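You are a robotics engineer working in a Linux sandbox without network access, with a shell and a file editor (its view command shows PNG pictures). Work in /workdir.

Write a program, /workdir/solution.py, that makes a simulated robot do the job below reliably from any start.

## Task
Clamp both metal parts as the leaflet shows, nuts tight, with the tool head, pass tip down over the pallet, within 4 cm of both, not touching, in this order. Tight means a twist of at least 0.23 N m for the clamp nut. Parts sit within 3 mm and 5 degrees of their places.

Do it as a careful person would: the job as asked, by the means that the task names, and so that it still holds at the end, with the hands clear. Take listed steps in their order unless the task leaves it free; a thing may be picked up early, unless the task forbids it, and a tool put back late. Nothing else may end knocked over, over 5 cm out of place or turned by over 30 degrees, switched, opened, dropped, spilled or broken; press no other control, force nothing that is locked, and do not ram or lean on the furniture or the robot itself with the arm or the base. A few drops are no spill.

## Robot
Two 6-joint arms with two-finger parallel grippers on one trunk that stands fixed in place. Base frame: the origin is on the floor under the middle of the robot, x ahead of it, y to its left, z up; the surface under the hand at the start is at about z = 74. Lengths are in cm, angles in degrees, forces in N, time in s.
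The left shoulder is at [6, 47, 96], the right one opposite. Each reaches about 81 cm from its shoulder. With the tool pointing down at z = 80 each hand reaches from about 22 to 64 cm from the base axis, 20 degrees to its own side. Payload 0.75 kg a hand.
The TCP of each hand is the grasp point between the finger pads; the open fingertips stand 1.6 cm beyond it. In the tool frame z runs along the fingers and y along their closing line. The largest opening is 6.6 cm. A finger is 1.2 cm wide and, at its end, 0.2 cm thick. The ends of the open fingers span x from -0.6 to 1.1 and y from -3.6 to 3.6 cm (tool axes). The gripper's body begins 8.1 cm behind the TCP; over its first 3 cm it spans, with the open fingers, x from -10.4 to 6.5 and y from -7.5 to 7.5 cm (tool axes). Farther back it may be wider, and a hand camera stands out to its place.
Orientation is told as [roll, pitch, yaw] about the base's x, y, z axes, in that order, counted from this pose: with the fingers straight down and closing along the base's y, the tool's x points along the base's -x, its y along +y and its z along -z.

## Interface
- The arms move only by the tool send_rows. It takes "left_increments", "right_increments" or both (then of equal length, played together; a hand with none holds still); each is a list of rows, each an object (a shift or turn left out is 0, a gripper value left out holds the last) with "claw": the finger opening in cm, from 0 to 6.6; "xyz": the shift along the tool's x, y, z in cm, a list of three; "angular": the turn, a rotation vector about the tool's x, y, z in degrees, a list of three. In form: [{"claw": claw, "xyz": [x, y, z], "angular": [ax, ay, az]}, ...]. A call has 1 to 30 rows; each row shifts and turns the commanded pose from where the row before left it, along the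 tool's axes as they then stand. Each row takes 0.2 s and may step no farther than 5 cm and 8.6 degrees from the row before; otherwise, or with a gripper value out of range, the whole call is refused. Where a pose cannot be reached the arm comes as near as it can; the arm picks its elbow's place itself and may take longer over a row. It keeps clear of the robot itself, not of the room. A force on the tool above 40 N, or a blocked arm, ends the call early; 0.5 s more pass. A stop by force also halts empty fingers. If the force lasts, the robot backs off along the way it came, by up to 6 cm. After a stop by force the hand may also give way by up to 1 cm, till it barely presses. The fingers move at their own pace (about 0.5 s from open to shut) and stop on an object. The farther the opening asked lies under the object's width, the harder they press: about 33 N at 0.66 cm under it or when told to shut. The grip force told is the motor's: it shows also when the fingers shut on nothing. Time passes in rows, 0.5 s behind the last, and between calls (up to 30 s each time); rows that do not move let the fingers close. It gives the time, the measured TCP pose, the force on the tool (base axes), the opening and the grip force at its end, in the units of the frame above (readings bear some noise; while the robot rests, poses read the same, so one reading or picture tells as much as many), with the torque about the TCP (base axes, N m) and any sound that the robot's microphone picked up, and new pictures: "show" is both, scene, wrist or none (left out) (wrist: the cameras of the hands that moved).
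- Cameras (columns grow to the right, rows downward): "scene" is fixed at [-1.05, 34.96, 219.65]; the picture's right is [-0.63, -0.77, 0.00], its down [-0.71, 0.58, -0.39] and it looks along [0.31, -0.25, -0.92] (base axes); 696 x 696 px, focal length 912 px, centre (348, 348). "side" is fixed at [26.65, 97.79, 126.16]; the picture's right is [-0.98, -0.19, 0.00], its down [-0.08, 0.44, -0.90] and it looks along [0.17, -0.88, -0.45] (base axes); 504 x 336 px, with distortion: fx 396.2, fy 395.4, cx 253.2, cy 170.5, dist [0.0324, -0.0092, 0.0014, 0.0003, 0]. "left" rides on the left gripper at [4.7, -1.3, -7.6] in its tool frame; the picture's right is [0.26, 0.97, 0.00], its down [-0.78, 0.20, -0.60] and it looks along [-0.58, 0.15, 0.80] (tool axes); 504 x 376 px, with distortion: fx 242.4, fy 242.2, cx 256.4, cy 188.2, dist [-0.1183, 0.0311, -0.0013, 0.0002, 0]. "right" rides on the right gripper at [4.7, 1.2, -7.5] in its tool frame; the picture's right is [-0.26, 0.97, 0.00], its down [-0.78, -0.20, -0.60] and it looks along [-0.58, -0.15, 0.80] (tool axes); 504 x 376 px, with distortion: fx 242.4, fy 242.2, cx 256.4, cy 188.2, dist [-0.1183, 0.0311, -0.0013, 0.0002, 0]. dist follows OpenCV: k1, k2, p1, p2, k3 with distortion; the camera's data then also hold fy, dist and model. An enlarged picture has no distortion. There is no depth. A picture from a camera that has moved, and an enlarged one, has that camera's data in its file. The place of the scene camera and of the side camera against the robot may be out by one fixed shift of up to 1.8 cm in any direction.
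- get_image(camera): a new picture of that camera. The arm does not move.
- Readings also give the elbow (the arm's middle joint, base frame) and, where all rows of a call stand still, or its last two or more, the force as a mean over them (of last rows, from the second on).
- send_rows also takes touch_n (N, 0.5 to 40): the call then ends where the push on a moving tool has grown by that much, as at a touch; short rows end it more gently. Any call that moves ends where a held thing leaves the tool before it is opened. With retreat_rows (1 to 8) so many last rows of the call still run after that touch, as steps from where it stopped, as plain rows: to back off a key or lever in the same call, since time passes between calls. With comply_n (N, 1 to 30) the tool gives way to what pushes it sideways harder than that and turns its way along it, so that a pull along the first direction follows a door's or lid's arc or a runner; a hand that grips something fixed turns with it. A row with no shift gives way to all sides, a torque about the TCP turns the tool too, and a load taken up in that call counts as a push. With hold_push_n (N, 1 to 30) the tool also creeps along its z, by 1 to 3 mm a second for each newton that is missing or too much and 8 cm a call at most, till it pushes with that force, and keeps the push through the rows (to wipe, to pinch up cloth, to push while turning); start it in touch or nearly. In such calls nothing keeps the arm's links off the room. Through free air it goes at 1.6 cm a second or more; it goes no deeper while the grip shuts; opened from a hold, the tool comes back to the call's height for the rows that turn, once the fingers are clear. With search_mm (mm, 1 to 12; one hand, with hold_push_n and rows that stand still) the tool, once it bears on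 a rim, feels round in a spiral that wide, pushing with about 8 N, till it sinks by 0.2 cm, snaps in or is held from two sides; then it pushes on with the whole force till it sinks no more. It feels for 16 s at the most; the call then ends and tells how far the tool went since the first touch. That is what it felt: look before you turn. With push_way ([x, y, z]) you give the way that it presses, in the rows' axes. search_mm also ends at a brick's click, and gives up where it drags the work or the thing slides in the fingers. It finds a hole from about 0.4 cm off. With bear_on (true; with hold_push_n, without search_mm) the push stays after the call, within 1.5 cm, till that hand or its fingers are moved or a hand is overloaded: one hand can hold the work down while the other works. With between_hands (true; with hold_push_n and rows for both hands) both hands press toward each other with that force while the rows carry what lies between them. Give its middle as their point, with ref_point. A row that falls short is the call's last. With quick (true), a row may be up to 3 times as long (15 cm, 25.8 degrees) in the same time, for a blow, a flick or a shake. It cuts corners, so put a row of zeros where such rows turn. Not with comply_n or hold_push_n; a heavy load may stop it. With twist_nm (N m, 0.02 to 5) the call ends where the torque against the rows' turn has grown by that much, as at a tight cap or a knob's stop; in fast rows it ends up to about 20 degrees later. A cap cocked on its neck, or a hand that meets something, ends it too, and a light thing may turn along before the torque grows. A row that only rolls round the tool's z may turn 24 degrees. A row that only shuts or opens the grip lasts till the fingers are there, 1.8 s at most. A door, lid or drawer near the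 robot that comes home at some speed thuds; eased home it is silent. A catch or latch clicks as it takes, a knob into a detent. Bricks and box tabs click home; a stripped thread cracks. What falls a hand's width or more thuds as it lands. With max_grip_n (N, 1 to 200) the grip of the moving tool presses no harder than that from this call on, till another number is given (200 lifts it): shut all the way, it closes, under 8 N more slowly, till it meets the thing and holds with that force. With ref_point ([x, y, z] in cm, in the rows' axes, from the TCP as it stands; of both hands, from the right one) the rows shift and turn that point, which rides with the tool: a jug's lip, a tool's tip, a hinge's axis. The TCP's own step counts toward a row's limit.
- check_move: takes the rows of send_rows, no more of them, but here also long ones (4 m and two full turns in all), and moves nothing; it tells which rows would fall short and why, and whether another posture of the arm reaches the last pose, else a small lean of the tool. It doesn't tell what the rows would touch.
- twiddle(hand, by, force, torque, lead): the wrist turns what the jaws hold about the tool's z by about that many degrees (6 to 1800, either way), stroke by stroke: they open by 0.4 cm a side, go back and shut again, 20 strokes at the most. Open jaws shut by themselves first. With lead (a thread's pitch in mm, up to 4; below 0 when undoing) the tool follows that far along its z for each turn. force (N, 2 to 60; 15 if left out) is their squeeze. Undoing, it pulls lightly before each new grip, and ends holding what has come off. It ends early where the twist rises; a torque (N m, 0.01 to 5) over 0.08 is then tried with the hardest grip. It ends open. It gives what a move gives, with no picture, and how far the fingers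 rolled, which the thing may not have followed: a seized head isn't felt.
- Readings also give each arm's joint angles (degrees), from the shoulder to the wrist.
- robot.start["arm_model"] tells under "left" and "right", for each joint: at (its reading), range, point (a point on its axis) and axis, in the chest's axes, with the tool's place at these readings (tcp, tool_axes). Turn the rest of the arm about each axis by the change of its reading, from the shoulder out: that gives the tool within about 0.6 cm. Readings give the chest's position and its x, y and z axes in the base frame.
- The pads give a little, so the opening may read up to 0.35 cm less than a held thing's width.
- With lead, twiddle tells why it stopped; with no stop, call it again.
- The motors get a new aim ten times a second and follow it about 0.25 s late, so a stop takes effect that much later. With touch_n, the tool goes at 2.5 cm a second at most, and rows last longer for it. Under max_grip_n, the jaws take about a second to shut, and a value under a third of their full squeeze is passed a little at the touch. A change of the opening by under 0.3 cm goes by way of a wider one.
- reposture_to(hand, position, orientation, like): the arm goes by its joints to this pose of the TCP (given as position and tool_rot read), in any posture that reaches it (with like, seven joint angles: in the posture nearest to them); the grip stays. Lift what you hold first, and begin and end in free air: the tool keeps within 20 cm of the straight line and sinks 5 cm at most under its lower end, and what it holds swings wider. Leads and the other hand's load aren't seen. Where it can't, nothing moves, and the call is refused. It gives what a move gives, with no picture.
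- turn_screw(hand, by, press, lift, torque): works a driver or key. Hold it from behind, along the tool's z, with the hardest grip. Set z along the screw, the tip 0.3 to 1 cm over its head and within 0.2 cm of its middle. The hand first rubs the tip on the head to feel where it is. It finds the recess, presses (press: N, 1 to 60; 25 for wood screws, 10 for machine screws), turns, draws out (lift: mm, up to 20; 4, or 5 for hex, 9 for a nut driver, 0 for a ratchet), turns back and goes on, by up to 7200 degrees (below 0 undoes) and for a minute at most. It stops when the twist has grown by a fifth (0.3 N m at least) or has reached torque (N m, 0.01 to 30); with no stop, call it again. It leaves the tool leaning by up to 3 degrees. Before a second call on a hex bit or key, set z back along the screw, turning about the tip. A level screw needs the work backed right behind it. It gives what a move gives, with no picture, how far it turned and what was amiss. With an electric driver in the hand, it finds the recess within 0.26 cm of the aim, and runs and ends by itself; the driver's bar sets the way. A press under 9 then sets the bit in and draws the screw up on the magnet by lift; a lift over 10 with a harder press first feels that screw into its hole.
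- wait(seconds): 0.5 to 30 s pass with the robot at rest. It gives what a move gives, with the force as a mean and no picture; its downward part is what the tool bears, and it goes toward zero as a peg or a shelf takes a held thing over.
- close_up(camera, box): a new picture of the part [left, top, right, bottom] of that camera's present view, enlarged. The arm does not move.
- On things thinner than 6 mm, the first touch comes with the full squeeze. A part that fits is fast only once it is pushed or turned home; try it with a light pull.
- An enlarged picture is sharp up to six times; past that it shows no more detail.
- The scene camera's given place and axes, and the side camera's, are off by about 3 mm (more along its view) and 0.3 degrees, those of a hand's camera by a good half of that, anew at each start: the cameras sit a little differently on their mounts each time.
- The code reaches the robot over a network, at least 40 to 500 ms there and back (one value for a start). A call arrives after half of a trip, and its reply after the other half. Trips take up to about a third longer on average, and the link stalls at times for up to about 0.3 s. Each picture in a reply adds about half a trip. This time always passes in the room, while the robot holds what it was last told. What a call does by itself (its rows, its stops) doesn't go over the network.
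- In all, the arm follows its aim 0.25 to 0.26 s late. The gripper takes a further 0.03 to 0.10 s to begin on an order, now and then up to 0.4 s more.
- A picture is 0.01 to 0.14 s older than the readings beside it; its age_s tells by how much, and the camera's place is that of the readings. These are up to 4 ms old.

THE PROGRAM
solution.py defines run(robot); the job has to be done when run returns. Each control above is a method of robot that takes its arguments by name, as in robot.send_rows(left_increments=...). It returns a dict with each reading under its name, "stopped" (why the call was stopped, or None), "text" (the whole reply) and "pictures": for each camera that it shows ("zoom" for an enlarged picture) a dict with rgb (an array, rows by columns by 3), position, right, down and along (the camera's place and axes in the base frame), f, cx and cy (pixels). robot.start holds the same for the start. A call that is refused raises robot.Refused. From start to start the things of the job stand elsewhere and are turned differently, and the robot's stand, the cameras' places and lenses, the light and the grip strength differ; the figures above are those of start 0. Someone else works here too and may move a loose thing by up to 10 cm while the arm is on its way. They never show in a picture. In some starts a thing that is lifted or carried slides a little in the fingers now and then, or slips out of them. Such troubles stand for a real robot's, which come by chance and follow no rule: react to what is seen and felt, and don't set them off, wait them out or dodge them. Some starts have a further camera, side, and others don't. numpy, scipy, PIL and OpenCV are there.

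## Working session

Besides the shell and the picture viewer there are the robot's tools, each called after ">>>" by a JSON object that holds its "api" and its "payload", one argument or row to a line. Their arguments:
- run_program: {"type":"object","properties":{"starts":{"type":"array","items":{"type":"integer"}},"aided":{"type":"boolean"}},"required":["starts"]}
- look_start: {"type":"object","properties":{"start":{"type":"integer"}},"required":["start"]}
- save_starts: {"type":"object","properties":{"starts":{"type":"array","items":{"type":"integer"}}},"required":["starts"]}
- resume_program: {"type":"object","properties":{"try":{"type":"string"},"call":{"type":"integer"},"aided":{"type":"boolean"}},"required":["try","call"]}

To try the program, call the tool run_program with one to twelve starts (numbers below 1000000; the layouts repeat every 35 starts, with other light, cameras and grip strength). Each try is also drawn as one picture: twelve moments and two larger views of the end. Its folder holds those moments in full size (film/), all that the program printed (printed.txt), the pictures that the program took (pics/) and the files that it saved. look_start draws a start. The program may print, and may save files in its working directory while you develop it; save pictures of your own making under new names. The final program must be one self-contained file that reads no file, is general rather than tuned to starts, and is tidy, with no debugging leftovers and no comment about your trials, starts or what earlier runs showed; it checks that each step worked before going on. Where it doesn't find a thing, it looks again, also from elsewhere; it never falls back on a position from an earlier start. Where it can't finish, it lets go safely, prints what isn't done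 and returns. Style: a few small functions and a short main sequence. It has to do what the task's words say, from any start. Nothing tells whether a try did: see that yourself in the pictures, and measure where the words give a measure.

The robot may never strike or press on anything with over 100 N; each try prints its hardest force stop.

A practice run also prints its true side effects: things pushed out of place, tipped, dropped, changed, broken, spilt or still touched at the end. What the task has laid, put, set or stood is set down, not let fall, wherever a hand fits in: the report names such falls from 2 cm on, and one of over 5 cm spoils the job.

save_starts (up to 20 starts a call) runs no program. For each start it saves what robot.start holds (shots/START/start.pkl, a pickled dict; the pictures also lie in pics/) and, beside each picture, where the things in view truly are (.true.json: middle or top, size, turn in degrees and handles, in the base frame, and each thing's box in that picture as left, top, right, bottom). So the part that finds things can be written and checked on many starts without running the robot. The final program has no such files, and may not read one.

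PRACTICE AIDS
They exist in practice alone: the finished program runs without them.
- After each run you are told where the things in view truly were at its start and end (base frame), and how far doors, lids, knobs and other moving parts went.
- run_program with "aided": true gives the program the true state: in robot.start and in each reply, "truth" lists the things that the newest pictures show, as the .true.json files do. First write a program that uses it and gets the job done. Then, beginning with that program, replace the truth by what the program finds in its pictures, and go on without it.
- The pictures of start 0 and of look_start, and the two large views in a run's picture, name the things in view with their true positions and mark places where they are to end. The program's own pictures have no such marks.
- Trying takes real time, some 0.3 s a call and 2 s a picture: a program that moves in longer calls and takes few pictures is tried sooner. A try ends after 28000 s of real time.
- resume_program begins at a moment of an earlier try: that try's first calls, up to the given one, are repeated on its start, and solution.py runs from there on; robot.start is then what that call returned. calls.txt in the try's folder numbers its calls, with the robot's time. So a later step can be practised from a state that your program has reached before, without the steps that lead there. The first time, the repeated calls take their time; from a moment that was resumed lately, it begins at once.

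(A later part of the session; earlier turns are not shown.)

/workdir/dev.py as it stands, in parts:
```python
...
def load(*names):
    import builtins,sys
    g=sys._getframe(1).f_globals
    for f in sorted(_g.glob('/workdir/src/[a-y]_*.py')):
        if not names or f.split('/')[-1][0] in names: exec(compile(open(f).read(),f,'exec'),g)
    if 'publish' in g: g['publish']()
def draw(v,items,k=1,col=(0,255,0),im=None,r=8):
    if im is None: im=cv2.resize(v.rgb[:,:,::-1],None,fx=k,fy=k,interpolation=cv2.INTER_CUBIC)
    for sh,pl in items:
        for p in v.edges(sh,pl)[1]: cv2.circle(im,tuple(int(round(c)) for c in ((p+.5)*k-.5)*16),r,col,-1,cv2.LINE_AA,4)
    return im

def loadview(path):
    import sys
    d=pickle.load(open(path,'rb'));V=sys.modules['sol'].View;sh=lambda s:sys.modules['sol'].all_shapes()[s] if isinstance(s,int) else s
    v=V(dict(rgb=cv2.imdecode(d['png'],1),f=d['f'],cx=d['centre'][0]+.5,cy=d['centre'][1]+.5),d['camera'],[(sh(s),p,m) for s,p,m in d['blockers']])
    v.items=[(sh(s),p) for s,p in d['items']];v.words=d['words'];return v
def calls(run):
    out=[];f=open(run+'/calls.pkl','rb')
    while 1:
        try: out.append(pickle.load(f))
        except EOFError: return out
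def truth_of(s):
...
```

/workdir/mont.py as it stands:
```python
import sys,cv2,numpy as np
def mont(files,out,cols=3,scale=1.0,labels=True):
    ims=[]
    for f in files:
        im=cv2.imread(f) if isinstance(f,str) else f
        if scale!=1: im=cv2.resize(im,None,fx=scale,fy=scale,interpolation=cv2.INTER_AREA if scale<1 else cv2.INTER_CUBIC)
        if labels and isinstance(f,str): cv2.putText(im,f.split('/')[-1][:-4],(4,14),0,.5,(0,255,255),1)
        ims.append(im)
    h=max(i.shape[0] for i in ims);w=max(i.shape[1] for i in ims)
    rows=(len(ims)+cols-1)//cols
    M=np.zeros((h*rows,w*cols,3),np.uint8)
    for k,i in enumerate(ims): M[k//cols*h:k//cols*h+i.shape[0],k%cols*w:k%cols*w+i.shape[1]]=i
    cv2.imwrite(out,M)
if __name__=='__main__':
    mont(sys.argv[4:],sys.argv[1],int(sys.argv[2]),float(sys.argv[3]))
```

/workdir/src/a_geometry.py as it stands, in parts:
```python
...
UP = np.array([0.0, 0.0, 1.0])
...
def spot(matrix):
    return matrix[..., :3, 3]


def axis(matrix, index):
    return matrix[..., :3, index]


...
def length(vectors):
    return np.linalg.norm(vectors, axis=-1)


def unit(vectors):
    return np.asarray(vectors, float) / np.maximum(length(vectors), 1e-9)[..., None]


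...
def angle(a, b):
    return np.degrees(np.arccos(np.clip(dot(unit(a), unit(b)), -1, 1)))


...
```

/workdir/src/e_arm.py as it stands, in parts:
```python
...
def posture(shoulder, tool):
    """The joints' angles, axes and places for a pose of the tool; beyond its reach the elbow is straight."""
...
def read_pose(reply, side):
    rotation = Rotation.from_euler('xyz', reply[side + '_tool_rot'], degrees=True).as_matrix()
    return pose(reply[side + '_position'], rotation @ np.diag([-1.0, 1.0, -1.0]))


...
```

```bash
cd /workdir; grep -n -B12 -A3 MISSED runs/012_start0/log.txt | cut -c1-200 | head -150
```

```text
91-[141 160s] pallet left 0.88 247 [-0.06 -0.00  0.05] [-0.10 -0.18 -0.02] #84
92-[143 161s] held dowel pin 0.81 0.81 61 [-0.00 -0.00  0.01] [ 0.12 -0.04  0.00] #85
93-[144 161s] pallet left 0.78 126 [-0.02  0.00 -0.03] [-0.04  0.08  0.10] #86
94-[144 161s] lined [ 0.01 -0.03  2.95] [-0.27  0.44  0.06]
95-[146 163s] held dowel pin 0.85 0.85 61 [ 0.01  0.00 -0.01] [-0.05  0.05 -0.00] #87
96-[147 163s] pallet left 0.81 113 [0.04 0.01 0.05] [-0.02  0.00  0.09] #88
97-[147 163s] lined [-0.02 -0.03  2.09] [ 0.24 -0.11 -0.31]
98-[148 164s] centred [-0.15  0.06  0.25] [ 0.62  0.13 -0.38]
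99-[149 165s] centred [-0.10  0.00  0.11] [0.45 0.01 0.22]
100-[150 166s] centred [ 0.01 -0.10  0.06] [ 0.17 -0.28  0.21]
101-[151 169s] pressed [ 0.58 -0.61 -0.21] [-0.9, -1.5, 11.8] None
102-[152 169s] held dowel pin 0.76 0.34 75 [ 0.08 -0.01 -0.26] [ 0.14 22.56 -0.03] #89
103:[152 169s] MISSED
104-[155 174s] held dowel pin 0.78 0.78 74 [-0.03  0.00  0.04] [-0.18 -3.12  0.06] #90
105-[156 174s] pallet left 0.87 144 [-0.07 -0.13 -0.29] [-0.05  0.11 -0.31] #91
106-[156 174s] lined [0.37 0.26 3.58] [-2.04 -2.47  0.56]
107-[158 176s] held dowel pin 0.77 0.77 75 [ 0.01 -0.00 -0.02] [ 0.04 -0.09 -0.01] #92
108-[159 176s] pallet left 0.87 119 [-0.04  0.01  0.05] [-0.06  0.04 -0.02] #93
109-[159 176s] lined [-0.01 -0.00  1.89] [-0.16 -0.29 -0.09]
110-[160 177s] centred [-0.07 -0.15  0.36] [-0.27 -0.10  0.00]
111-[161 178s] centred [0.00 0.00 0.23] [ 0.20 -0.29 -0.05]
112-[162 180s] pressed [ 0.52 -0.48 -0.23] [-2.4, 1.4, 18.3] None
113-[163 180s] held dowel pin 0.70 0.50 80 [ 0.07 -0.01 -0.26] [ 0.01 16.91 -0.01] #94
114:[163 180s] MISSED
115-[166 186s] held dowel pin 0.76 0.76 80 [-0.00  0.00 -0.00] [-0.08  0.47  0.06] #95
116-[167 186s] pallet left 0.89 167 [-0.12 -0.30 -0.15] [-0.17  0.09 -0.32] #96
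117-[167 186s] lined [0.21 0.43 3.31] [0.25 0.16 0.79]
118-[169 187s] held dowel pin 0.70 0.69 80 [-0.02  0.00  0.05] [ 0.12  0.58 -0.08] #97
119-[170 187s] pallet left 0.85 150 [-0.07 -0.20  0.06] [-0.18  0.05 -0.09] #98
120-[170 187s] lined [-0.00  0.28  1.81] [ 0.82  0.87 -0.29]
121-[171 189s] centred [ 0.03 -0.05  0.32] [-0.30  0.54  0.28]
122-[172 191s] pressed [ 0.87 -0.76  0.20] [-11.8, 8.2, 18.4] None
123-[173 191s] held dowel pin 0.72 0.72 79 [ 0.03 -0.01 -0.14] [-0.14  4.10  0.11] #99
124:[173 191s] MISSED
125-[176 195s] held dowel pin 0.71 0.71 79 [-0.01  0.00  0.01] [ 0.08 -0.04 -0.06] #100
126-[177 195s] pallet left 0.48 181 [ 1.29 -0.63  0.26] [-0.05 -1.08  0.80] #101
127-[177 195s] lined [0.07 0.20 2.73] [-0.11  0.47  0.06]
128-[179 196s] held dowel pin 0.69 0.69 79 [ 0.01 -0.00 -0.02] [-0.05  0.01  0.04] #102
129-[180 196s] pallet left 0.29 167 [ 1.45 -1.77  0.12] [-0.58 -2.15 -1.60] #103
130-[180 196s] lined [-0.08 -0.13  2.10] [-0.05  0.11  0.07]
131-[181 198s] centred [-0.07 -0.21  0.69] [-0.18  0.31 -0.15]
132-[182 199s] centred [ 0.06 -0.21  0.69] [ 0.09 -0.27 -0.08]
133-[183 200s] centred [ 0.15 -0.26  0.70] [ 0.12 -0.66 -0.39]
134-[184 202s] pressed [ 1.05 -0.77 -0.28] [-9.1, 8.5, 28.8] None
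135-[185 202s] held dowel pin 0.70 0.31 82 [-0.48  0.00 -0.40] [-0.22 28.33  0.42] #104
136:[185 202s] MISSED
137-[188 209s] held dowel pin 0.62 0.62 85 [ 0.00 -0.01 -0.01] [ 0.00  0.07 -0.03] #105
138-[189 209s] pallet left 0.33 708 [ 332.24 -714.86  -12.33] [ 0.49  1.35 -0.54] #106
139-[189 209s] lined [0.40 0.29 2.82] [-0.69  1.45 -0.17]
140-[191 210s] held dowel pin 0.61 0.61 85 [-0.00  0.00  0.01] [-0.02 -0.12  0.04] #107
141-[192 210s] pallet left 0.82 207 [ 113.63 -182.80   -3.75] [-0.26  2.40  2.91] #108
142-[192 210s] lined [0.43 0.39 2.76] [0.00 0.75 1.15]
143-[193 212s] centred [ 0.14 -0.12  0.75] [-0.20  0.97  0.01]
144-[194 214s] centred [ 0.20 -0.16  0.71] [-0.07  0.87 -0.12]
145-[195 215s] centred [ 0.24 -0.15  0.70] [-0.15  0.67 -0.14]
146-[196 217s] pressed [ 0.67 -0.44  0.36] [-4.3, 4.1, -0.7] stopped in row 9 (left hand): the force on the tool passed its limit at 40 N (the readings are from after the stop); the commanded pose is 
147-[197 217s] held dowel pin 0.38 0.20 58 [-0.63  0.02  0.47] [-0.70  1.41  1.59] #109
148:[197 217s] MISSED
149-[200 220s] held dowel pin 0.64 0.64 61 [ 0.37 -0.01 -0.65] [ 0.16  7.99 -0.83] #110
150-[201 220s] pallet left 0.00 0 [-62.21 116.22  -2.88] [0.00 0.00 0.00] #111
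151-[201 220s] lined [-0.52  0.63  2.54] [ 5.14  6.39 -0.52]
152-[203 223s] held dowel pin 0.20 0.11 79 [-0.35 -0.09 -0.58] [-0.26  0.85 -0.03] #112
153-[204 223s] pallet left 0.00 0 [-909.76  142.56 -132.53] [0.00 0.00 0.00] #113
154-[204 223s] lined [0.21 0.01 2.47] [-0.51  0.11 -0.51]
155-[205 224s] centred [0.44 0.07 1.24] [-1.08 -1.18  0.71]
156-[206 226s] centred [ 0.43 -0.02  1.08] [ 0.18 -0.64 -0.05]
157-[207 228s] centred [ 0.45 -0.06  1.08] [ 0.26 -0.57  0.04]
158-[208 229s] pressed [ 0.59 -0.16  1.22] [-2.8, 2.5, -0.3] stopped in row 6 (left hand): the force on the tool passed its limit at 40 N (the readings are from after the stop); the commanded pose is 
159-[209 229s] held dowel pin 0.06 0.06 70 [ 0.04 -0.05 -0.13] [-0.02  0.28 -0.36] #114
160:[209 229s] MISSED
161-[210 231s] TROUBLE the dowel pin does not go in
162-[213 240s] held dowel pin 0.67 0.67 60 [ 0.01 -0.01  0.00] [ 0.16 -0.07 -0.92] #115
163-[215 242s] held dowel pin 0.61 0.61 60 [ 0.00 -0.00 -0.00] [-0.02 -0.05  0.07] #116
--
173-[231 263s] pallet left 0.87 244 [0.05 0.12 0.09] [-0.07  0.06  0.33] #121
174-[233 265s] held dowel pin 0.84 0.84 71 [-0.01  0.00  0.03] [0.09 0.06 0.00] #122
175-[234 265s] pallet left 0.77 119 [ 0.02 -0.01  0.03] [0.01 0.20 0.16] #123
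176-[234 265s] lined [0.13 0.06 2.85] [-0.21 -0.09  0.03]
177-[236 266s] held dowel pin 0.83 0.83 71 [ 0.00 -0.00 -0.01] [ 0.06  0.05 -0.00] #124
178-[237 266s] pallet left 0.79 105 [-0.04 -0.02  0.08] [-0.08  0.09  0.04] #125
179-[237 266s] lined [0.07 0.07 2.05] [0.01 0.15 0.03]
180-[238 268s] centred [-0.22  0.06  0.21] [0.11 0.70 0.10]
181-[239 269s] centred [-0.03 -0.08  0.19] [-0.30  0.26 -0.11]
182-[240 270s] centred [ 0.13 -0.00  0.15] [-0.02 -0.15 -0.13]
183-[241 272s] pressed [ 0.70 -0.52 -0.11] [2.5, -2.6, 18.0] None
184-[242 272s] held dowel pin 0.81 0.81 76 [ 0.03  0.00 -0.14] [-0.88 11.04  0.13] #126
185:[242 272s] MISSED
186-[245 276s] held dowel pin 0.88 0.88 76 [ 0.00 -0.00 -0.02] [-0.15 -0.03  0.02] #127
187-[246 276s] pallet left 0.84 127 [ 0.04  0.03 -0.18] [ 0.15 -0.17 -0.01] #128
188-[246 276s] lined [0.12 0.14 3.30] [-0.44 -0.05  0.20]
--
234-[309 353s] pallet left 0.89 272 [-0.09  0.00  0.00] [-0.16  0.01  0.00] #154
235-[311 354s] held tread insert 0.69 0.70 93 [-0.05 -0.00 -0.01] [0.09 0.13 0.01] #155
236-[312 354s] pallet left 0.99 28 [ 0.01 -0.08 -0.03] [0.12 0.07 0.09] #156
237-[312 354s] lined [ 0.20 -0.00  2.95] [0.03 0.20 0.13]
238-[314 356s] held tread insert 0.69 0.69 93 [-0.01  0.00 -0.00] [-0.18 -0.13 -0.04] #157
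239-[315 356s] pallet left 0.99 27 [ 0.01 -0.08 -0.00] [0.12 0.01 0.06] #158
240-[315 356s] lined [-0.08 -0.09  1.73] [-0.08  0.18 -0.22]
241-[316 357s] centred [-0.11 -0.05  0.41] [ 0.03 -0.03  0.18]
242-[317 358s] centred [-0.09 -0.01  0.31] [ 0.32 -0.22  0.16]
243-[318 359s] centred [ 0.11 -0.17  0.28] [-0.17 -0.73 -0.17]
244-[319 361s] pressed [ 0.28 -0.23  0.05] [-4.6, 4.7, 24.4] None
245-[320 361s] held tread insert 0.65 0.65 96 [ 0.01 -0.01 -0.03] [ 0.23 -3.52 -0.29] #159
246:[320 361s] MISSED
247-[323 364s] held tread insert 0.63 0.63 97 [0.07 0.00 0.03] [ 0.02 -0.30 -0.01] #160
248-[324 364s] pallet left 0.99 30 [ 0.02 -0.07 -0.01] [0.11 0.04 0.06] #161
249-[324 364s] lined [0.09 0.02 3.04] [-0.75  0.12  0.20]
250-[326 366s] held tread insert 0.64 0.64 97 [ 0.00 -0.00 -0.00] [0.20 0.00 0.08] #162
251-[327 366s] pallet left 0.99 28 [ 0.03 -0.09 -0.02] [0.14 0.02 0.06] #163
252-[327 366s] lined [ 0.09 -0.07  2.04] [-0.02  0.34  0.12]
253-[328 367s] centred [-0.04  0.08  0.35] [0.36 0.50 0.10]
254-[329 368s] centred [ 0.04 -0.11  0.32] [-0.12  0.29 -0.23]
255-[330 369s] centred [ 0.03 -0.06  0.30] [ 0.17  0.20 -0.24]
256-[331 371s] pressed [ 0.26 -0.20  0.17] [-2.2, 1.7, 23.8] None
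257-[332 371s] held tread insert 0.64 0.64 96 [ 0.02  0.00 -0.15] [ 0.04 -1.02  0.01] #164
258:[332 371s] MISSED
259-[335 374s] held tread insert 0.66 0.64 97 [-0.05  0.00 -0.01] [0.42 0.20 0.04] #165
260-[336 374s] pallet left 0.99 31 [-0.01 -0.06 -0.03] [0.11 0.06 0.06] #166
261-[336 374s] lined [ 0.04 -0.08  2.91] [0.27 0.56 0.21]
262-[338 376s] held tread insert 0.64 0.63 97 [ 0.00 -0.00  0.00] [ 0.19  0.11 -0.03] #167
263-[339 376s] pallet left 0.99 29 [ 0.01 -0.07 -0.03] [0.12 0.02 0.07] #168
264-[339 376s] lined [ 0.14 -0.20  2.19] [-0.46  0.05 -0.05]
265-[340 377s] centred [-0.05 -0.05  0.42] [ 0.03 -0.20 -0.04]
266-[341 378s] centred [-0.04 -0.04  0.39] [ 0.03 -0.20 -0.04]
267-[342 380s] pressed [ 0.10 -0.24  0.31] [-9.8, 8.4, 23.9] None
268-[343 380s] held tread insert 0.62 0.62 97 [ 0.05 -0.01 -0.02] [ 0.53 -0.91  0.16] #169
269:[343 380s] MISSED
270-[346 383s] held tread insert 0.66 0.66 97 [-0.04  0.01 -0.00] [ 0.19  0.48 -0.07] #170
271-[347 383s] pallet left 0.99 29 [ 0.01 -0.04 -0.05] [0.12 0.05 0.07] #171
272-[347 383s] lined [ 0.09 -0.08  2.90] [0.06 0.53 0.59]
273-[349 385s] held tread insert 0.65 0.63 98 [ 0.00 -0.00  0.01] [ 0.04  0.18 -0.02] #172
274-[350 385s] pallet left 0.99 29 [ 0.03 -0.06 -0.03] [0.13 0.01 0.09] #173
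275-[350 385s] lined [ 0.14 -0.12  2.40] [-0.05 -0.03 -0.05]
276-[351 387s] centred [ 0.14 -0.11  0.40] [-0.02  0.19 -0.38]
277-[352 388s] centred [-0.04  0.03  0.37] [ 0.37  0.50 -0.03]
278-[353 390s] pressed [ 0.23 -0.05 -0.10] [1.4, -0.2, 21.6] None
279-[354 390s] held tread insert 0.66 0.66 108 [ 0.05 -0.01  0.14] [-1.20 -3.35  0.31] #174
280:[354 390s] MISSED
281-[357 393s] held tread insert 0.63 0.63 108 [-0.00 -0.00  0.00] [-0.49 -0.27 -0.12] #175
282-[358 393s] pallet left 0.99 32 [ 0.03 -0.07 -0.00] [0.17 0.03 0.08] #176
283-[358 393s] lined [ 0.25 -0.12  3.12] [-0.93 -0.63 -0.27]
284-[360 394s] held tread insert 0.64 0.64 108 [ 0.00 -0.00  0.00] [-0.13 -0.03  0.05] #177
285-[361 394s] pallet left 0.96 30 [ 0.01 -0.08  0.02] [0.06 0.01 0.01] #178
286-[361 394s] lined [ 0.10 -0.10  2.01] [-0.14 -0.00  0.16]
287-[362 396s] centred [-0.13  0.01  0.31] [ 0.57  0.38 -0.04]
288-[363 397s] centred [-0.11 -0.04  0.13] [ 0.57  0.38 -0.04]
289-[364 398s] centred [-0.05 -0.01  0.16] [ 0.77  0.09 -0.11]
290-[365 400s] pressed [ 0.17 -0.12 -0.25] [0.4, -1.3, 17.9] None
291-[366 400s] held tread insert 0.64 0.64 108 [-0.03  0.01 -0.06] [ 0.20 -3.36  0.10] #179
292:[366 400s] MISSED
```

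```bash
cd /workdir; D=runs/012_start0/dbg; python3 mont.py view/a.png 3 1 $D/087.jpg $D/088.jpg $D/089.jpg $D/124.jpg $D/125.jpg $D/126.jpg $D/157.jpg $D/158.jpg $D/159.jpg; sed -n 50,92p runs/012_start0/log.txt | cut -c1-170
```

```text
[86 101s] blob [ 39.79 -37.22  74.00] 0.82 #48
[88 104s] survey [ 31.00 -54.00  74.00]  #49
[89 104s] blob [ 47.43 -44.33  74.00] 2.93 long strap [ 47.86 -43.31  74.68] 0.31 #50
[90 104s] blob [ 32.14 -45.22  74.00] 2.82 short strap [ 32.21 -45.08  74.91] 0.58 #51
[91 104s] blob [ 32.80 -36.93  74.00] 3.32 #52
[93 111s] survey [31.00  6.00 74.00]  #53
[95 113s] survey [44.00  6.00 74.00]  #54
[97 114s] survey [57.00  6.00 74.00] 0.44 #55
[99 117s] survey [57.00 22.00 74.00]  #56
[100 117s] blob [67.18 33.35 74.00] 1.13 heel post [66.57 33.11 75.26] 0.82 #57
[101 117s] blob [56.25 22.11 74.00] 1.12 heel post [55.98 22.23 75.26] 0.89 #58
[102 117s] blob [54.50 34.57 74.80] 3.34 #59
[104 120s] survey [44.00 22.00 74.00]  #60
[105 120s] blob [52.33 35.80 74.80] 4.46 hub blank [52.13 35.74 76.69] 0.47 #61
[106 120s] blob [42.49 33.41 74.80] 0.68 dowel pin [42.50 32.84 76.10] 0.82 #62
[108 124s] survey [31.00 22.00 74.00]  #63
[110 126s] survey [31.00 38.00 74.00]  #64
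[111 126s] blob [51.52 35.84 74.80] 4.18 hub blank [52.23 35.44 76.71] 0.52 #65
[112 126s] blob [43.91 46.10 74.80] 7.05 tread insert [43.66 45.95 76.73] 0.55 #66
[114 130s] survey [44.00 38.00 74.00]  #67
[115 130s] blob [52.39 35.50 74.80] 4.59 hub blank [52.04 35.43 76.67] 0.51 #68
[115 130s] blob [52.39 35.50 74.80] 4.59 hub blank [52.02 35.44 76.67] 0.26 #69
[115 130s] blob [52.39 35.50 74.80] 4.59 #70
[116 130s] blob [43.48 46.08 74.80] 7.02 tread insert [43.48 45.94 76.66] 0.66 #71
[118 134s] survey [57.00 38.00 74.00]  #72
[119 134s] blob [51.98 35.34 74.80] 4.43 hub blank [51.94 35.43 76.72] 0.51 #73
[121 136s] survey [68.00 38.00 74.00]  #74
[123 138s] survey [68.00 54.00 74.00]  #75
[125 140s] survey [57.00 54.00 74.00]  #76
[126 140s] blob [53.41 37.95 74.80] 2.63 #77
[128 142s] survey [44.00 54.00 74.00]  #78
[129 142s] blob [49.85 37.01 74.80] 1.87 #79
[131 145s] survey [31.00 54.00 74.00]  #80
[131 145s] STOCK dowel pin[29.2  4.7 75.3]/0/0.77 long strap[34.1  6.6 74.6]/0/0.76 clamp nut[ 35.7 -17.5  76.1]/0/0.60 clamp nut[ 51.2 -20.9  76.1]/0/0.64 clamp nut[ 30.
[131 145s] SAVED
[131 145s] PLAN dowel pin [29.22  4.68 75.30] 0.77 0.01 left 0.16 None
[133 150s] thing dowel pin 0.79 109 [0.16 0.07 0.12] [0.14 0.22 0.00] #81
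[135 152s] thing dowel pin 0.78 109 [-0.04  0.02  0.05] [ 0.01  0.04 -0.00] #82
[136 154s] at grasp [ 0.05  0.05 -0.05] [ 0.11  0.38 -0.01]
[137 155s] gripped 1.06 1.20 33.10
[139 157s] held dowel pin 0.88 0.88 61 [ 0.07 -0.00 -0.09] [ 0.10 -0.03  0.00] #83
[141 160s] pallet left 0.88 247 [-0.06 -0.00  0.05] [-0.10 -0.18 -0.02] #84
[143 161s] held dowel pin 0.81 0.81 61 [-0.00 -0.00  0.01] [ 0.12 -0.04  0.00] #85
```

View /workdir/view/a.png

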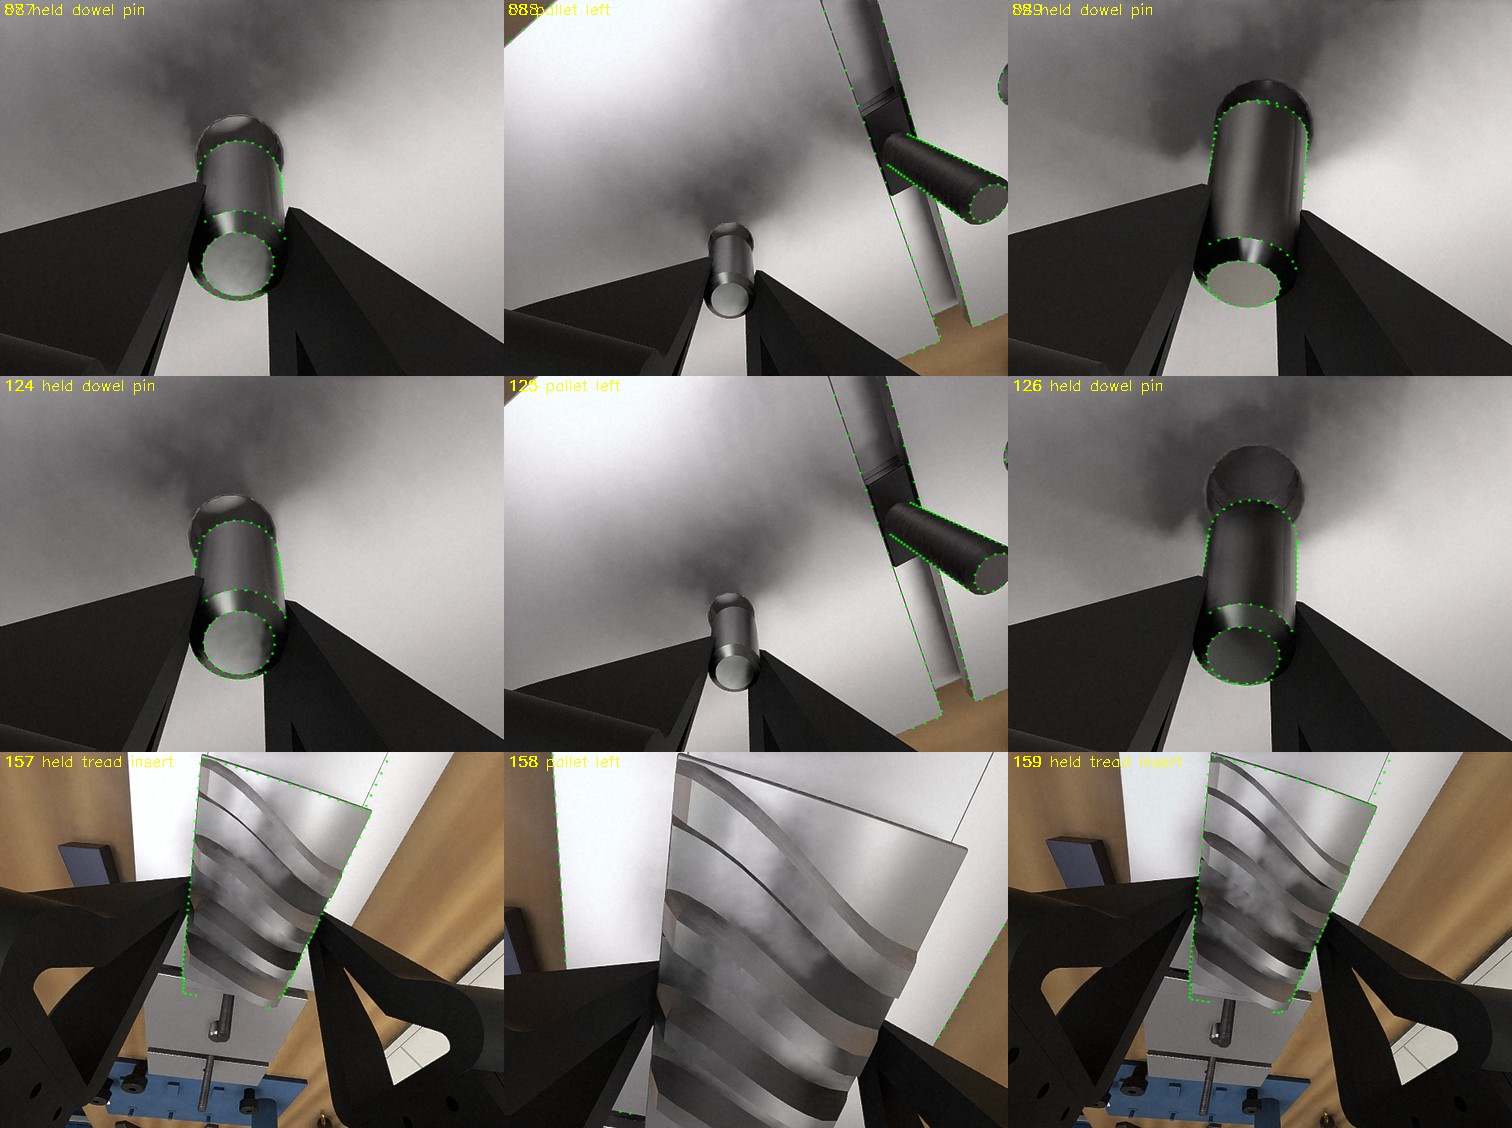

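```bash
cd /workdir; cat > /tmp/x.py <<'E'
import re,glob,numpy as np
from dev import *; load()
for run in sorted(glob.glob('runs/012_start*')):
    C=calls(run);L=open(run+'/log.txt').read().split('\n');name=None;out=[];n=0
    for i,l in enumerate(L):
        m=re.match(r'\[(\d+) \d+s\] (\w+) (.*)',l)
        if not m: continue
        c,w,rest=int(m[1]),m[2],m[3]
        vec=lambda s:[np.array(v.replace(',',' ').split(),float) for v in re.findall(r'\[([^\]]*)\]',s)]
        if w=='PLAN': name=rest.split(' [')[0];side='left' if 'left' in rest else 'right';n=0
        if w=='centred': cen=vec(rest)
        if w=='pressed':
            n+=1
            if n>1: continue
            p,f=vec(rest)[:2];rep=C[c][2];read=read_pose(rep,side);sh=np.array([6,47*(1 if side=='left' else -1),96]);o=unit((spot(read)-sh)*(1,1,0));t=np.cross(UP,o);j=posture(sh,read)[0]
            miss='MISSED' in L[i+2]
            out.append(f"{name[:12]:12s} {side[0]} c{c} r{length((spot(read)-sh)[:2]):.0f} ln{angle(axis(read,2),-UP):.0f} tw{j[5]:.0f} cen {cen[0]@o:+.2f} {cen[0]@t:+.2f} {cen[0][2]:+.2f} -> {p@o:+.2f} {p@t:+.2f} {p[2]:+.2f} F {f@o:+.0f} {f@t:+.0f} {f[2]:+.0f} {'MISS' if miss else ''}")
    print(run);print('\n'.join(out))
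E
python3 - < /tmp/x.py
```

```text
runs/012_start0
dowel pin    l c151 r51 ln1 tw4 cen +0.07 -0.07 +0.06 -> +0.84 -0.08 -0.21 F +0 -2 +12 MISS
dowel pin    l c241 r51 ln1 tw4 cen +0.10 +0.08 +0.15 -> +0.87 +0.06 -0.11 F +4 -0 +18 MISS
dowel pin    l c292 r54 ln25 tw-72 cen -0.05 -0.04 +0.40 -> +0.15 -0.85 -0.65 F -8 -3 +14 
tread insert l c319 r53 ln4 tw45 cen +0.20 -0.05 +0.28 -> +0.36 +0.03 +0.05 F -7 +0 +24 MISS
tread insert l c408 r53 ln4 tw45 cen +0.11 -0.03 +0.29 -> +0.38 +0.02 +0.22 F -7 -0 +24 MISS
tread insert l c497 r52 ln5 tw46 cen +0.10 -0.05 -0.06 -> +0.14 -0.05 -0.77 F -0 -0 +9 
hub blank    l c521 r63 ln14 tw-9 cen +0.03 -0.02 +0.28 -> +0.43 +0.11 -0.63 F +6 -0 +9 
heel post    l c545 r46 ln3 tw27 cen +0.01 +0.03 +0.25 -> +0.32 -0.06 -0.64 F -6 -0 +18 MISS
heel post    r c625 r52 ln3 tw-47 cen +0.01 +0.04 +0.14 -> +0.38 +0.21 -0.17 F -3 +2 +18 MISS
long strap   l c662 r47 ln15 tw71 cen -0.06 +0.01 +0.27 -> +0.03 -0.03 -1.65 F +2 -1 +4 
short strap  r c695 r62 ln19 tw135 cen -0.05 +0.04 +0.16 -> -0.07 -0.09 -1.71 F +8 -0 +4 
long strap   r c727 r54 ln4 tw-45 cen +0.11 -0.07 +0.08 -> +0.69 -0.08 -0.07 F +5 -1 +18 MISS
clamp nut    l c811 r48 ln3 tw-5 cen -0.02 -0.06 +0.01 -> +0.12 +0.02 -1.17 F +5 +0 +12 
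runs/012_start1
dowel pin    l c151 r49 ln2 tw4 cen -0.03 -0.03 +0.14 -> +0.02 -0.05 -1.41 F -8 +0 +13 
dowel pin    l c176 r53 ln15 tw5 cen -0.01 +0.03 +0.17 -> +0.04 -0.07 -1.30 F -9 +1 +10 
tread insert l c202 r51 ln7 tw38 cen +0.01 -0.03 +0.14 -> +0.20 -0.04 -0.85 F -3 -1 +11 
hub blank    l c226 r62 ln22 tw18 cen -0.05 -0.03 +0.29 -> +0.02 -0.03 -1.11 F -3 +1 +9 
heel post    l c250 r43 ln1 tw42 cen +0.03 +0.02 +0.35 -> +0.19 -0.13 -1.01 F -5 -0 +19 
heel post    r c295 r41 ln7 tw112 cen +0.01 +0.04 +0.22 -> +0.09 -0.06 -0.61 F -5 -2 +30 MISS
heel post    r c383 r42 ln15 tw-44 cen -0.03 +0.00 +0.10 -> +0.37 +0.23 -0.85 F -10 +0 +22 
long strap   r c408 r67 ln29 tw-36 cen -0.02 +0.02 +0.01 -> +0.22 +0.08 -1.45 F +6 +0 +5 
short strap  r c442 r52 ln24 tw125 cen -0.17 +0.07 +0.02 -> +0.06 +0.03 -1.43 F +4 -2 +6 
long strap   r c474 r41 ln1 tw138 cen -0.04 +0.04 +0.32 -> +0.01 -0.16 -1.79 F +3 -1 +5 
clamp nut    r c505 r66 ln25 tw148 cen +0.01 +0.00 +0.05 -> +0.17 +0.17 -1.28 F -7 +1 +3 
runs/012_start15
dowel pin    l c153 r57 ln4 tw2 cen -0.03 -0.01 +0.21 -> +0.67 -0.01 -0.18 F +3 -0 +15 
dowel pin    l c179 r60 ln9 tw-3 cen -0.16 +0.00 +0.12 -> +0.04 -0.01 -1.34 F +4 -1 +10 
tread insert l c205 r58 ln8 tw48 cen -0.01 -0.07 +0.10 -> +0.22 -0.08 -0.82 F +6 -1 +8 
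hub blank    l c231 r68 ln34 tw-144 cen +0.01 +0.02 +0.21 -> +0.44 -0.16 -0.32 F +5 -0 +9 MISS
hub blank    l c323 r68 ln33 tw-146 cen +0.00 -0.06 +0.12 -> +0.41 -0.14 -0.32 F -2 +0 +9 MISS
heel post    l c358 r51 ln3 tw53 cen -0.05 +0.04 +0.03 -> +0.08 -0.00 -1.10 F -1 +1 +12 
heel post    r c401 r50 ln4 tw-50 cen +0.04 +0.02 +0.22 -> +0.42 +0.08 -0.37 F -6 +1 +20 MISS
heel post    r c520 r47 ln41 tw54 cen -0.08 +0.06 +0.09 -> +0.04 -0.05 -1.13 F -16 +2 +15 
long strap   l c566 r53 ln3 tw52 cen -0.01 -0.09 +0.07 -> +0.12 -0.02 -1.63 F +6 +0 +5 
short strap  r c601 r60 ln7 tw-43 cen +0.05 +0.04 +0.19 -> +0.07 +0.06 -1.66 F +7 +0 +5 
long strap   r c635 r51 ln13 tw-64 cen -0.12 +0.02 +0.05 -> +0.12 +0.02 -1.57 F +5 -1 +4 
clamp nut    l c685 r53 ln3 tw7 cen -0.10 -0.02 +0.09 -> +0.07 -0.06 -1.19 F +4 +0 +12 
runs/012_start17
dowel pin    l c155 r56 ln3 tw-2 cen -0.01 -0.01 +0.23 -> +0.06 -0.11 -1.37 F +9 +1 +8 
dowel pin    l c181 r60 ln45 tw-100 cen -0.13 +0.03 +0.01 -> -0.02 -0.02 -1.36 F -18 +3 +8 
tread insert l c206 r58 ln6 tw44 cen +0.05 -0.04 +0.33 -> +0.27 -0.04 -0.91 F +18 +0 +10 
hub blank    l c232 r69 ln38 tw38 cen +0.00 -0.08 +0.03 -> +0.10 -0.07 -1.14 F -29 -2 +4 
heel post    l c258 r51 ln1 tw49 cen -0.02 -0.01 +0.11 -> +0.10 -0.02 -1.14 F -3 +1 +10 
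heel post    r c302 r55 ln8 tw-66 cen -0.05 +0.03 +0.05 -> +0.11 -0.08 -1.16 F +2 -1 +9 
long strap   l c346 r52 ln6 tw53 cen +0.06 -0.03 +0.11 -> -0.02 +0.02 -1.67 F +6 -0 +4 
short strap  r c378 r62 ln28 tw112 cen +0.03 -0.04 +0.37 -> -0.00 -0.04 -1.80 F +5 -1 +4 
long strap   r c412 r57 ln7 tw-58 cen -0.02 -0.04 +0.31 -> +0.22 +0.34 -1.38 F +7 +1 +11 MISS
clamp nut    l c455 r53 ln2 tw2 cen +0.02 -0.04 +0.41 -> +0.01 -0.02 -1.26 F +9 +2 +15 
runs/012_start3
dowel pin    r c153 r58 ln7 tw-5 cen -0.03 +0.00 +0.28 -> +0.02 -0.05 -1.34 F -11 -1 +12 
dowel pin    l c180 r67 ln25 tw3 cen +0.10 -0.09 +0.66 -> +0.83 -0.20 -0.03 F -6 +1 +13 MISS
dowel pin    r c330 r53 ln23 tw-66 cen -0.03 +0.02 -0.07 -> +0.26 +0.05 -1.03 F -4 +0 +8 
tread insert l c357 r63 ln24 tw-135 cen -0.00 +0.01 +0.01 -> +0.19 -0.00 -0.90 F -4 -0 +4 
hub blank    r c401 r46 ln5 tw-5 cen +0.10 -0.07 +0.17 -> +0.11 +0.01 -1.09 F -4 -2 +12 
heel post    l c428 r55 ln2 tw-140 cen -0.09 +0.04 +0.10 -> +0.06 -0.08 -1.12 F -4 -0 +9 
heel post    r c472 r41 ln2 tw122 cen -0.00 -0.01 +0.12 -> +0.18 +0.06 -1.14 F -0 -1 +14 
long strap   r c498 r62 ln22 tw-42 cen +0.01 +0.13 +0.20 -> +0.07 +0.02 -1.68 F +3 -1 +5 
short strap  r c529 r50 ln3 tw-40 cen +0.01 -0.01 +0.33 -> -0.03 -0.09 -1.91 F +1 +0 +3 
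long strap   r c565 r43 ln3 tw-50 cen -0.02 -0.03 +0.23 -> +0.80 +0.10 -0.00 F -1 +1 +29 MISS
long strap   r c656 r42 ln2 tw125 cen -0.02 +0.06 +0.09 -> +0.17 +0.12 -1.49 F -2 +0 +4 
clamp nut    r c686 r61 ln16 tw-3 cen -0.01 +0.06 +0.50 -> +0.18 -0.06 -1.31 F -1 -1 +11 
runs/012_start5
dowel pin    l c156 r51 ln0 tw-0 cen -0.00 +0.12 +0.07 -> +0.32 -0.08 -1.04 F -3 -0 +12 
dowel pin    l c182 r55 ln2 tw11 cen -0.13 -0.01 +0.06 -> +0.03 -0.03 -1.36 F +1 +1 +9 
tread insert l c209 r53 ln2 tw41 cen -0.04 -0.07 +0.13 -> +0.15 -0.08 -0.88 F -2 -0 +12 
hub blank    l c235 r63 ln15 tw5 cen -0.20 -0.07 +0.01 -> +0.08 -0.05 -1.18 F +3 +1 +4 
heel post    l c259 r46 ln2 tw23 cen +0.04 -0.04 +0.33 -> +0.35 -0.21 -0.81 F -4 -0 +16 MISS
heel post    r c327 r51 ln46 tw62 cen -0.14 +0.08 +0.05 -> +0.64 +0.26 -0.20 F -19 +4 +19 MISS
heel post    r c434 r51 ln46 tw62 cen +0.00 +0.00 +0.13 -> +0.97 +0.05 -0.02 F -11 +1 +17 MISS
heel post    r c542 r51 ln47 tw62 cen -0.19 +0.18 +0.05 -> +0.56 +0.23 -0.04 F -14 +3 +19 MISS
long strap   l c653 r47 ln3 tw52 cen -0.13 -0.03 +0.14 -> +0.08 -0.08 -1.55 F +1 -1 +5 
short strap  r c700 r62 ln22 tw131 cen -0.05 +0.01 +0.11 -> +0.11 -0.06 -1.23 F +1 -1 +7 
long strap   r c734 r53 ln8 tw-40 cen +0.21 +0.01 +0.41 -> +0.06 +0.13 -1.60 F +5 +1 +5 
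clamp nut    l c784 r47 ln2 tw-9 cen -0.04 +0.02 +0.34 -> -0.02 -0.05 -1.27 F -1 +0 +16 
runs/012_start7
dowel pin    l c154 r59 ln9 tw10 cen +0.04 -0.02 +0.21 -> +0.75 -0.06 +0.02 F -18 +0 +16 MISS
dowel pin    l c243 r58 ln6 tw10 cen -0.21 -0.05 -0.00 -> +0.00 -0.01 -1.33 F +0 -1 +9 
dowel pin    l c269 r63 ln21 tw7 cen +0.07 +0.23 +0.33 -> +0.70 +0.28 +0.08 F -11 -1 +17 MISS
tread insert l c344 r60 ln14 tw-133 cen +0.09 +0.12 +0.43 -> +0.37 +0.02 -0.04 F -31 -2 +16 MISS
hub blank    r c403 r50 ln6 tw0 cen +0.02 -0.04 +0.14 -> +0.05 +0.07 -1.23 F +4 -2 +13 
heel post    l c430 r52 ln4 tw-137 cen -0.10 +0.09 -0.03 -> +0.08 +0.09 -1.18 F +3 -0 +7 
heel post    r c472 r44 ln2 tw126 cen -0.00 -0.02 +0.48 -> -0.07 -0.01 -1.19 F +1 -2 +15 
long strap   r c497 r66 ln31 tw133 cen -0.03 -0.03 +0.33 -> -0.05 -0.01 -1.78 F +6 -1 +3 
short strap  r c531 r55 ln4 tw-38 cen +0.06 -0.03 -0.01 -> +0.58 -0.01 -0.24 F +10 +1 +16 MISS
long strap   r c597 r45 ln21 tw145 cen -0.15 -0.00 +0.05 -> -0.10 +0.02 -1.60 F -4 -2 +2 
clamp nut    r c664 r66 ln25 tw-2 cen +0.01 +0.03 +0.30 -> +0.11 +0.07 -1.21 F +6 -2 +11 
runs/012_start9
dowel pin    l c165 r57 ln3 tw-3 cen -0.02 -0.02 +0.01 -> +0.11 -0.10 -1.35 F -9 -1 +7 
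```

```bash
cd /workdir; for s in 1 3 5 15 17; do echo == $s; grep -n "tread insert" runs/012_start$s/log.txt | grep -v "blob\|STOCK" | cut -c1-140 | awk 'NR==2||NR==3||NR==4||NR>=7'; done; python3 -c "
from dev import *
for o in truth_of(1):
    if 'insert' in o['name']: print(o)"
```

```text
== 1
125:[184 212s] thing tread insert 0.77 100 [ 0.28 -0.00  0.01] [-0.36 -3.88 -0.17] #102
126:[186 214s] thing tread insert 0.73 100 [ 0.06 -0.07 -0.04] [-1.60 -2.59  0.04] #103
129:[190 219s] held tread insert 0.71 0.71 81 [-0.06  0.03 -0.17] [-0.07 -1.96 -0.01] #104
141:[203 232s] held tread insert 0.65 0.65 89 [ 0.01 -0.00  0.02] [-0.65 -0.52  0.09] #110
143:[208 237s] thing tread insert 0.67 102 [ 0.04 -0.07  0.15] [ 1.24  0.04 -0.44] #112
== 3
255:[339 453s] thing tread insert 0.71 159 [-1.00  0.43 -0.17] [-1.02  0.93 -0.04] #170
256:[341 455s] thing tread insert 0.62 154 [0.09 0.04 0.02] [ 0.45  0.19 -0.09] #171
259:[345 461s] held tread insert 0.60 0.60 123 [ 0.09 -0.02  0.04] [0.60 0.41 0.16] #172
271:[358 475s] held tread insert 0.63 0.63 123 [ 0.00  0.02 -0.06] [-0.64  0.95 -0.38] #178
273:[363 480s] thing tread insert 0.67 155 [ 0.00 -0.07  0.08] [1.01 2.08 0.75] #180
== 5
135:[191 222s] thing tread insert 0.67 122 [-0.04  0.08  0.02] [ 0.88 -0.21  0.00] #110
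136:[193 224s] thing tread insert 0.71 114 [-0.03  0.04  0.03] [-0.22 -0.32  0.07] #111
139:[197 230s] held tread insert 0.61 0.60 90 [-0.10  0.02 -0.15] [ 0.14 -2.06 -0.11] #112
151:[210 243s] held tread insert 0.70 0.70 91 [ 0.02 -0.01  0.07] [-1.17  0.15  0.02] #118
153:[215 247s] thing tread insert 0.77 114 [ 0.05 -0.01  0.28] [ 1.53  0.44 -0.20] #120
== 15
126:[187 233s] thing tread insert 0.69 113 [0.12 0.24 0.11] [-0.65  0.96 -0.16] #101
127:[189 236s] thing tread insert 0.73 99 [ 0.01  0.07 -0.02] [2.67 0.03 0.02] #102
130:[193 241s] held tread insert 0.65 0.64 88 [-0.05  0.02 -0.11] [-0.03 -1.45 -0.20] #103
142:[206 258s] held tread insert 0.63 0.59 88 [ 0.00 -0.00 -0.01] [-0.82 -0.01 -0.16] #109
144:[211 262s] thing tread insert 0.72 109 [0.07 0.04 0.25] [ 1.86 -0.38  0.28] #111
== 17
127:[190 221s] thing tread insert 0.73 105 [-0.00  0.08  0.05] [1.67 0.37 0.06] #104
128:[192 223s] thing tread insert 0.73 107 [-0.01 -0.21  0.05] [-1.73 -0.11 -0.12] #105
131:[196 228s] held tread insert 0.64 0.64 85 [-0.09  0.03 -0.01] [-0.13 -0.57  0.11] #106
141:[207 239s] held tread insert 0.66 0.64 84 [ 0.01 -0.00  0.04] [-1.15 -0.19  0.11] #112
143:[212 244s] thing tread insert 0.77 106 [0.06 0.07 0.23] [ 1.76 -0.18  0.33] #114
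{'name': 'tread insert', 'centre': [49.1, 10.6, 75.9], 'size': [12.6, 5.4, 3.8], 'yaw': 69.0, 'tilt': 0, 'foot_top_z': [74.0, 77.8], 'box': [380, 100, 458, 125]}
```

```bash
cd /workdir; cat > /tmp/x.py <<'E'
from dev import *; load()
ims=[]
for s,n in ((1,102),(1,112),(3,170),(3,180),(5,120),(17,114)):
    v=loadview(f'runs/012_start{s}/dbg/{n:03d}.pkl');ims.append(draw(v,v.items,1.5,r=14))
mont(ims,'view/a.png',2)
E
python3 - < /tmp/x.py
```

```text
(no output)
```

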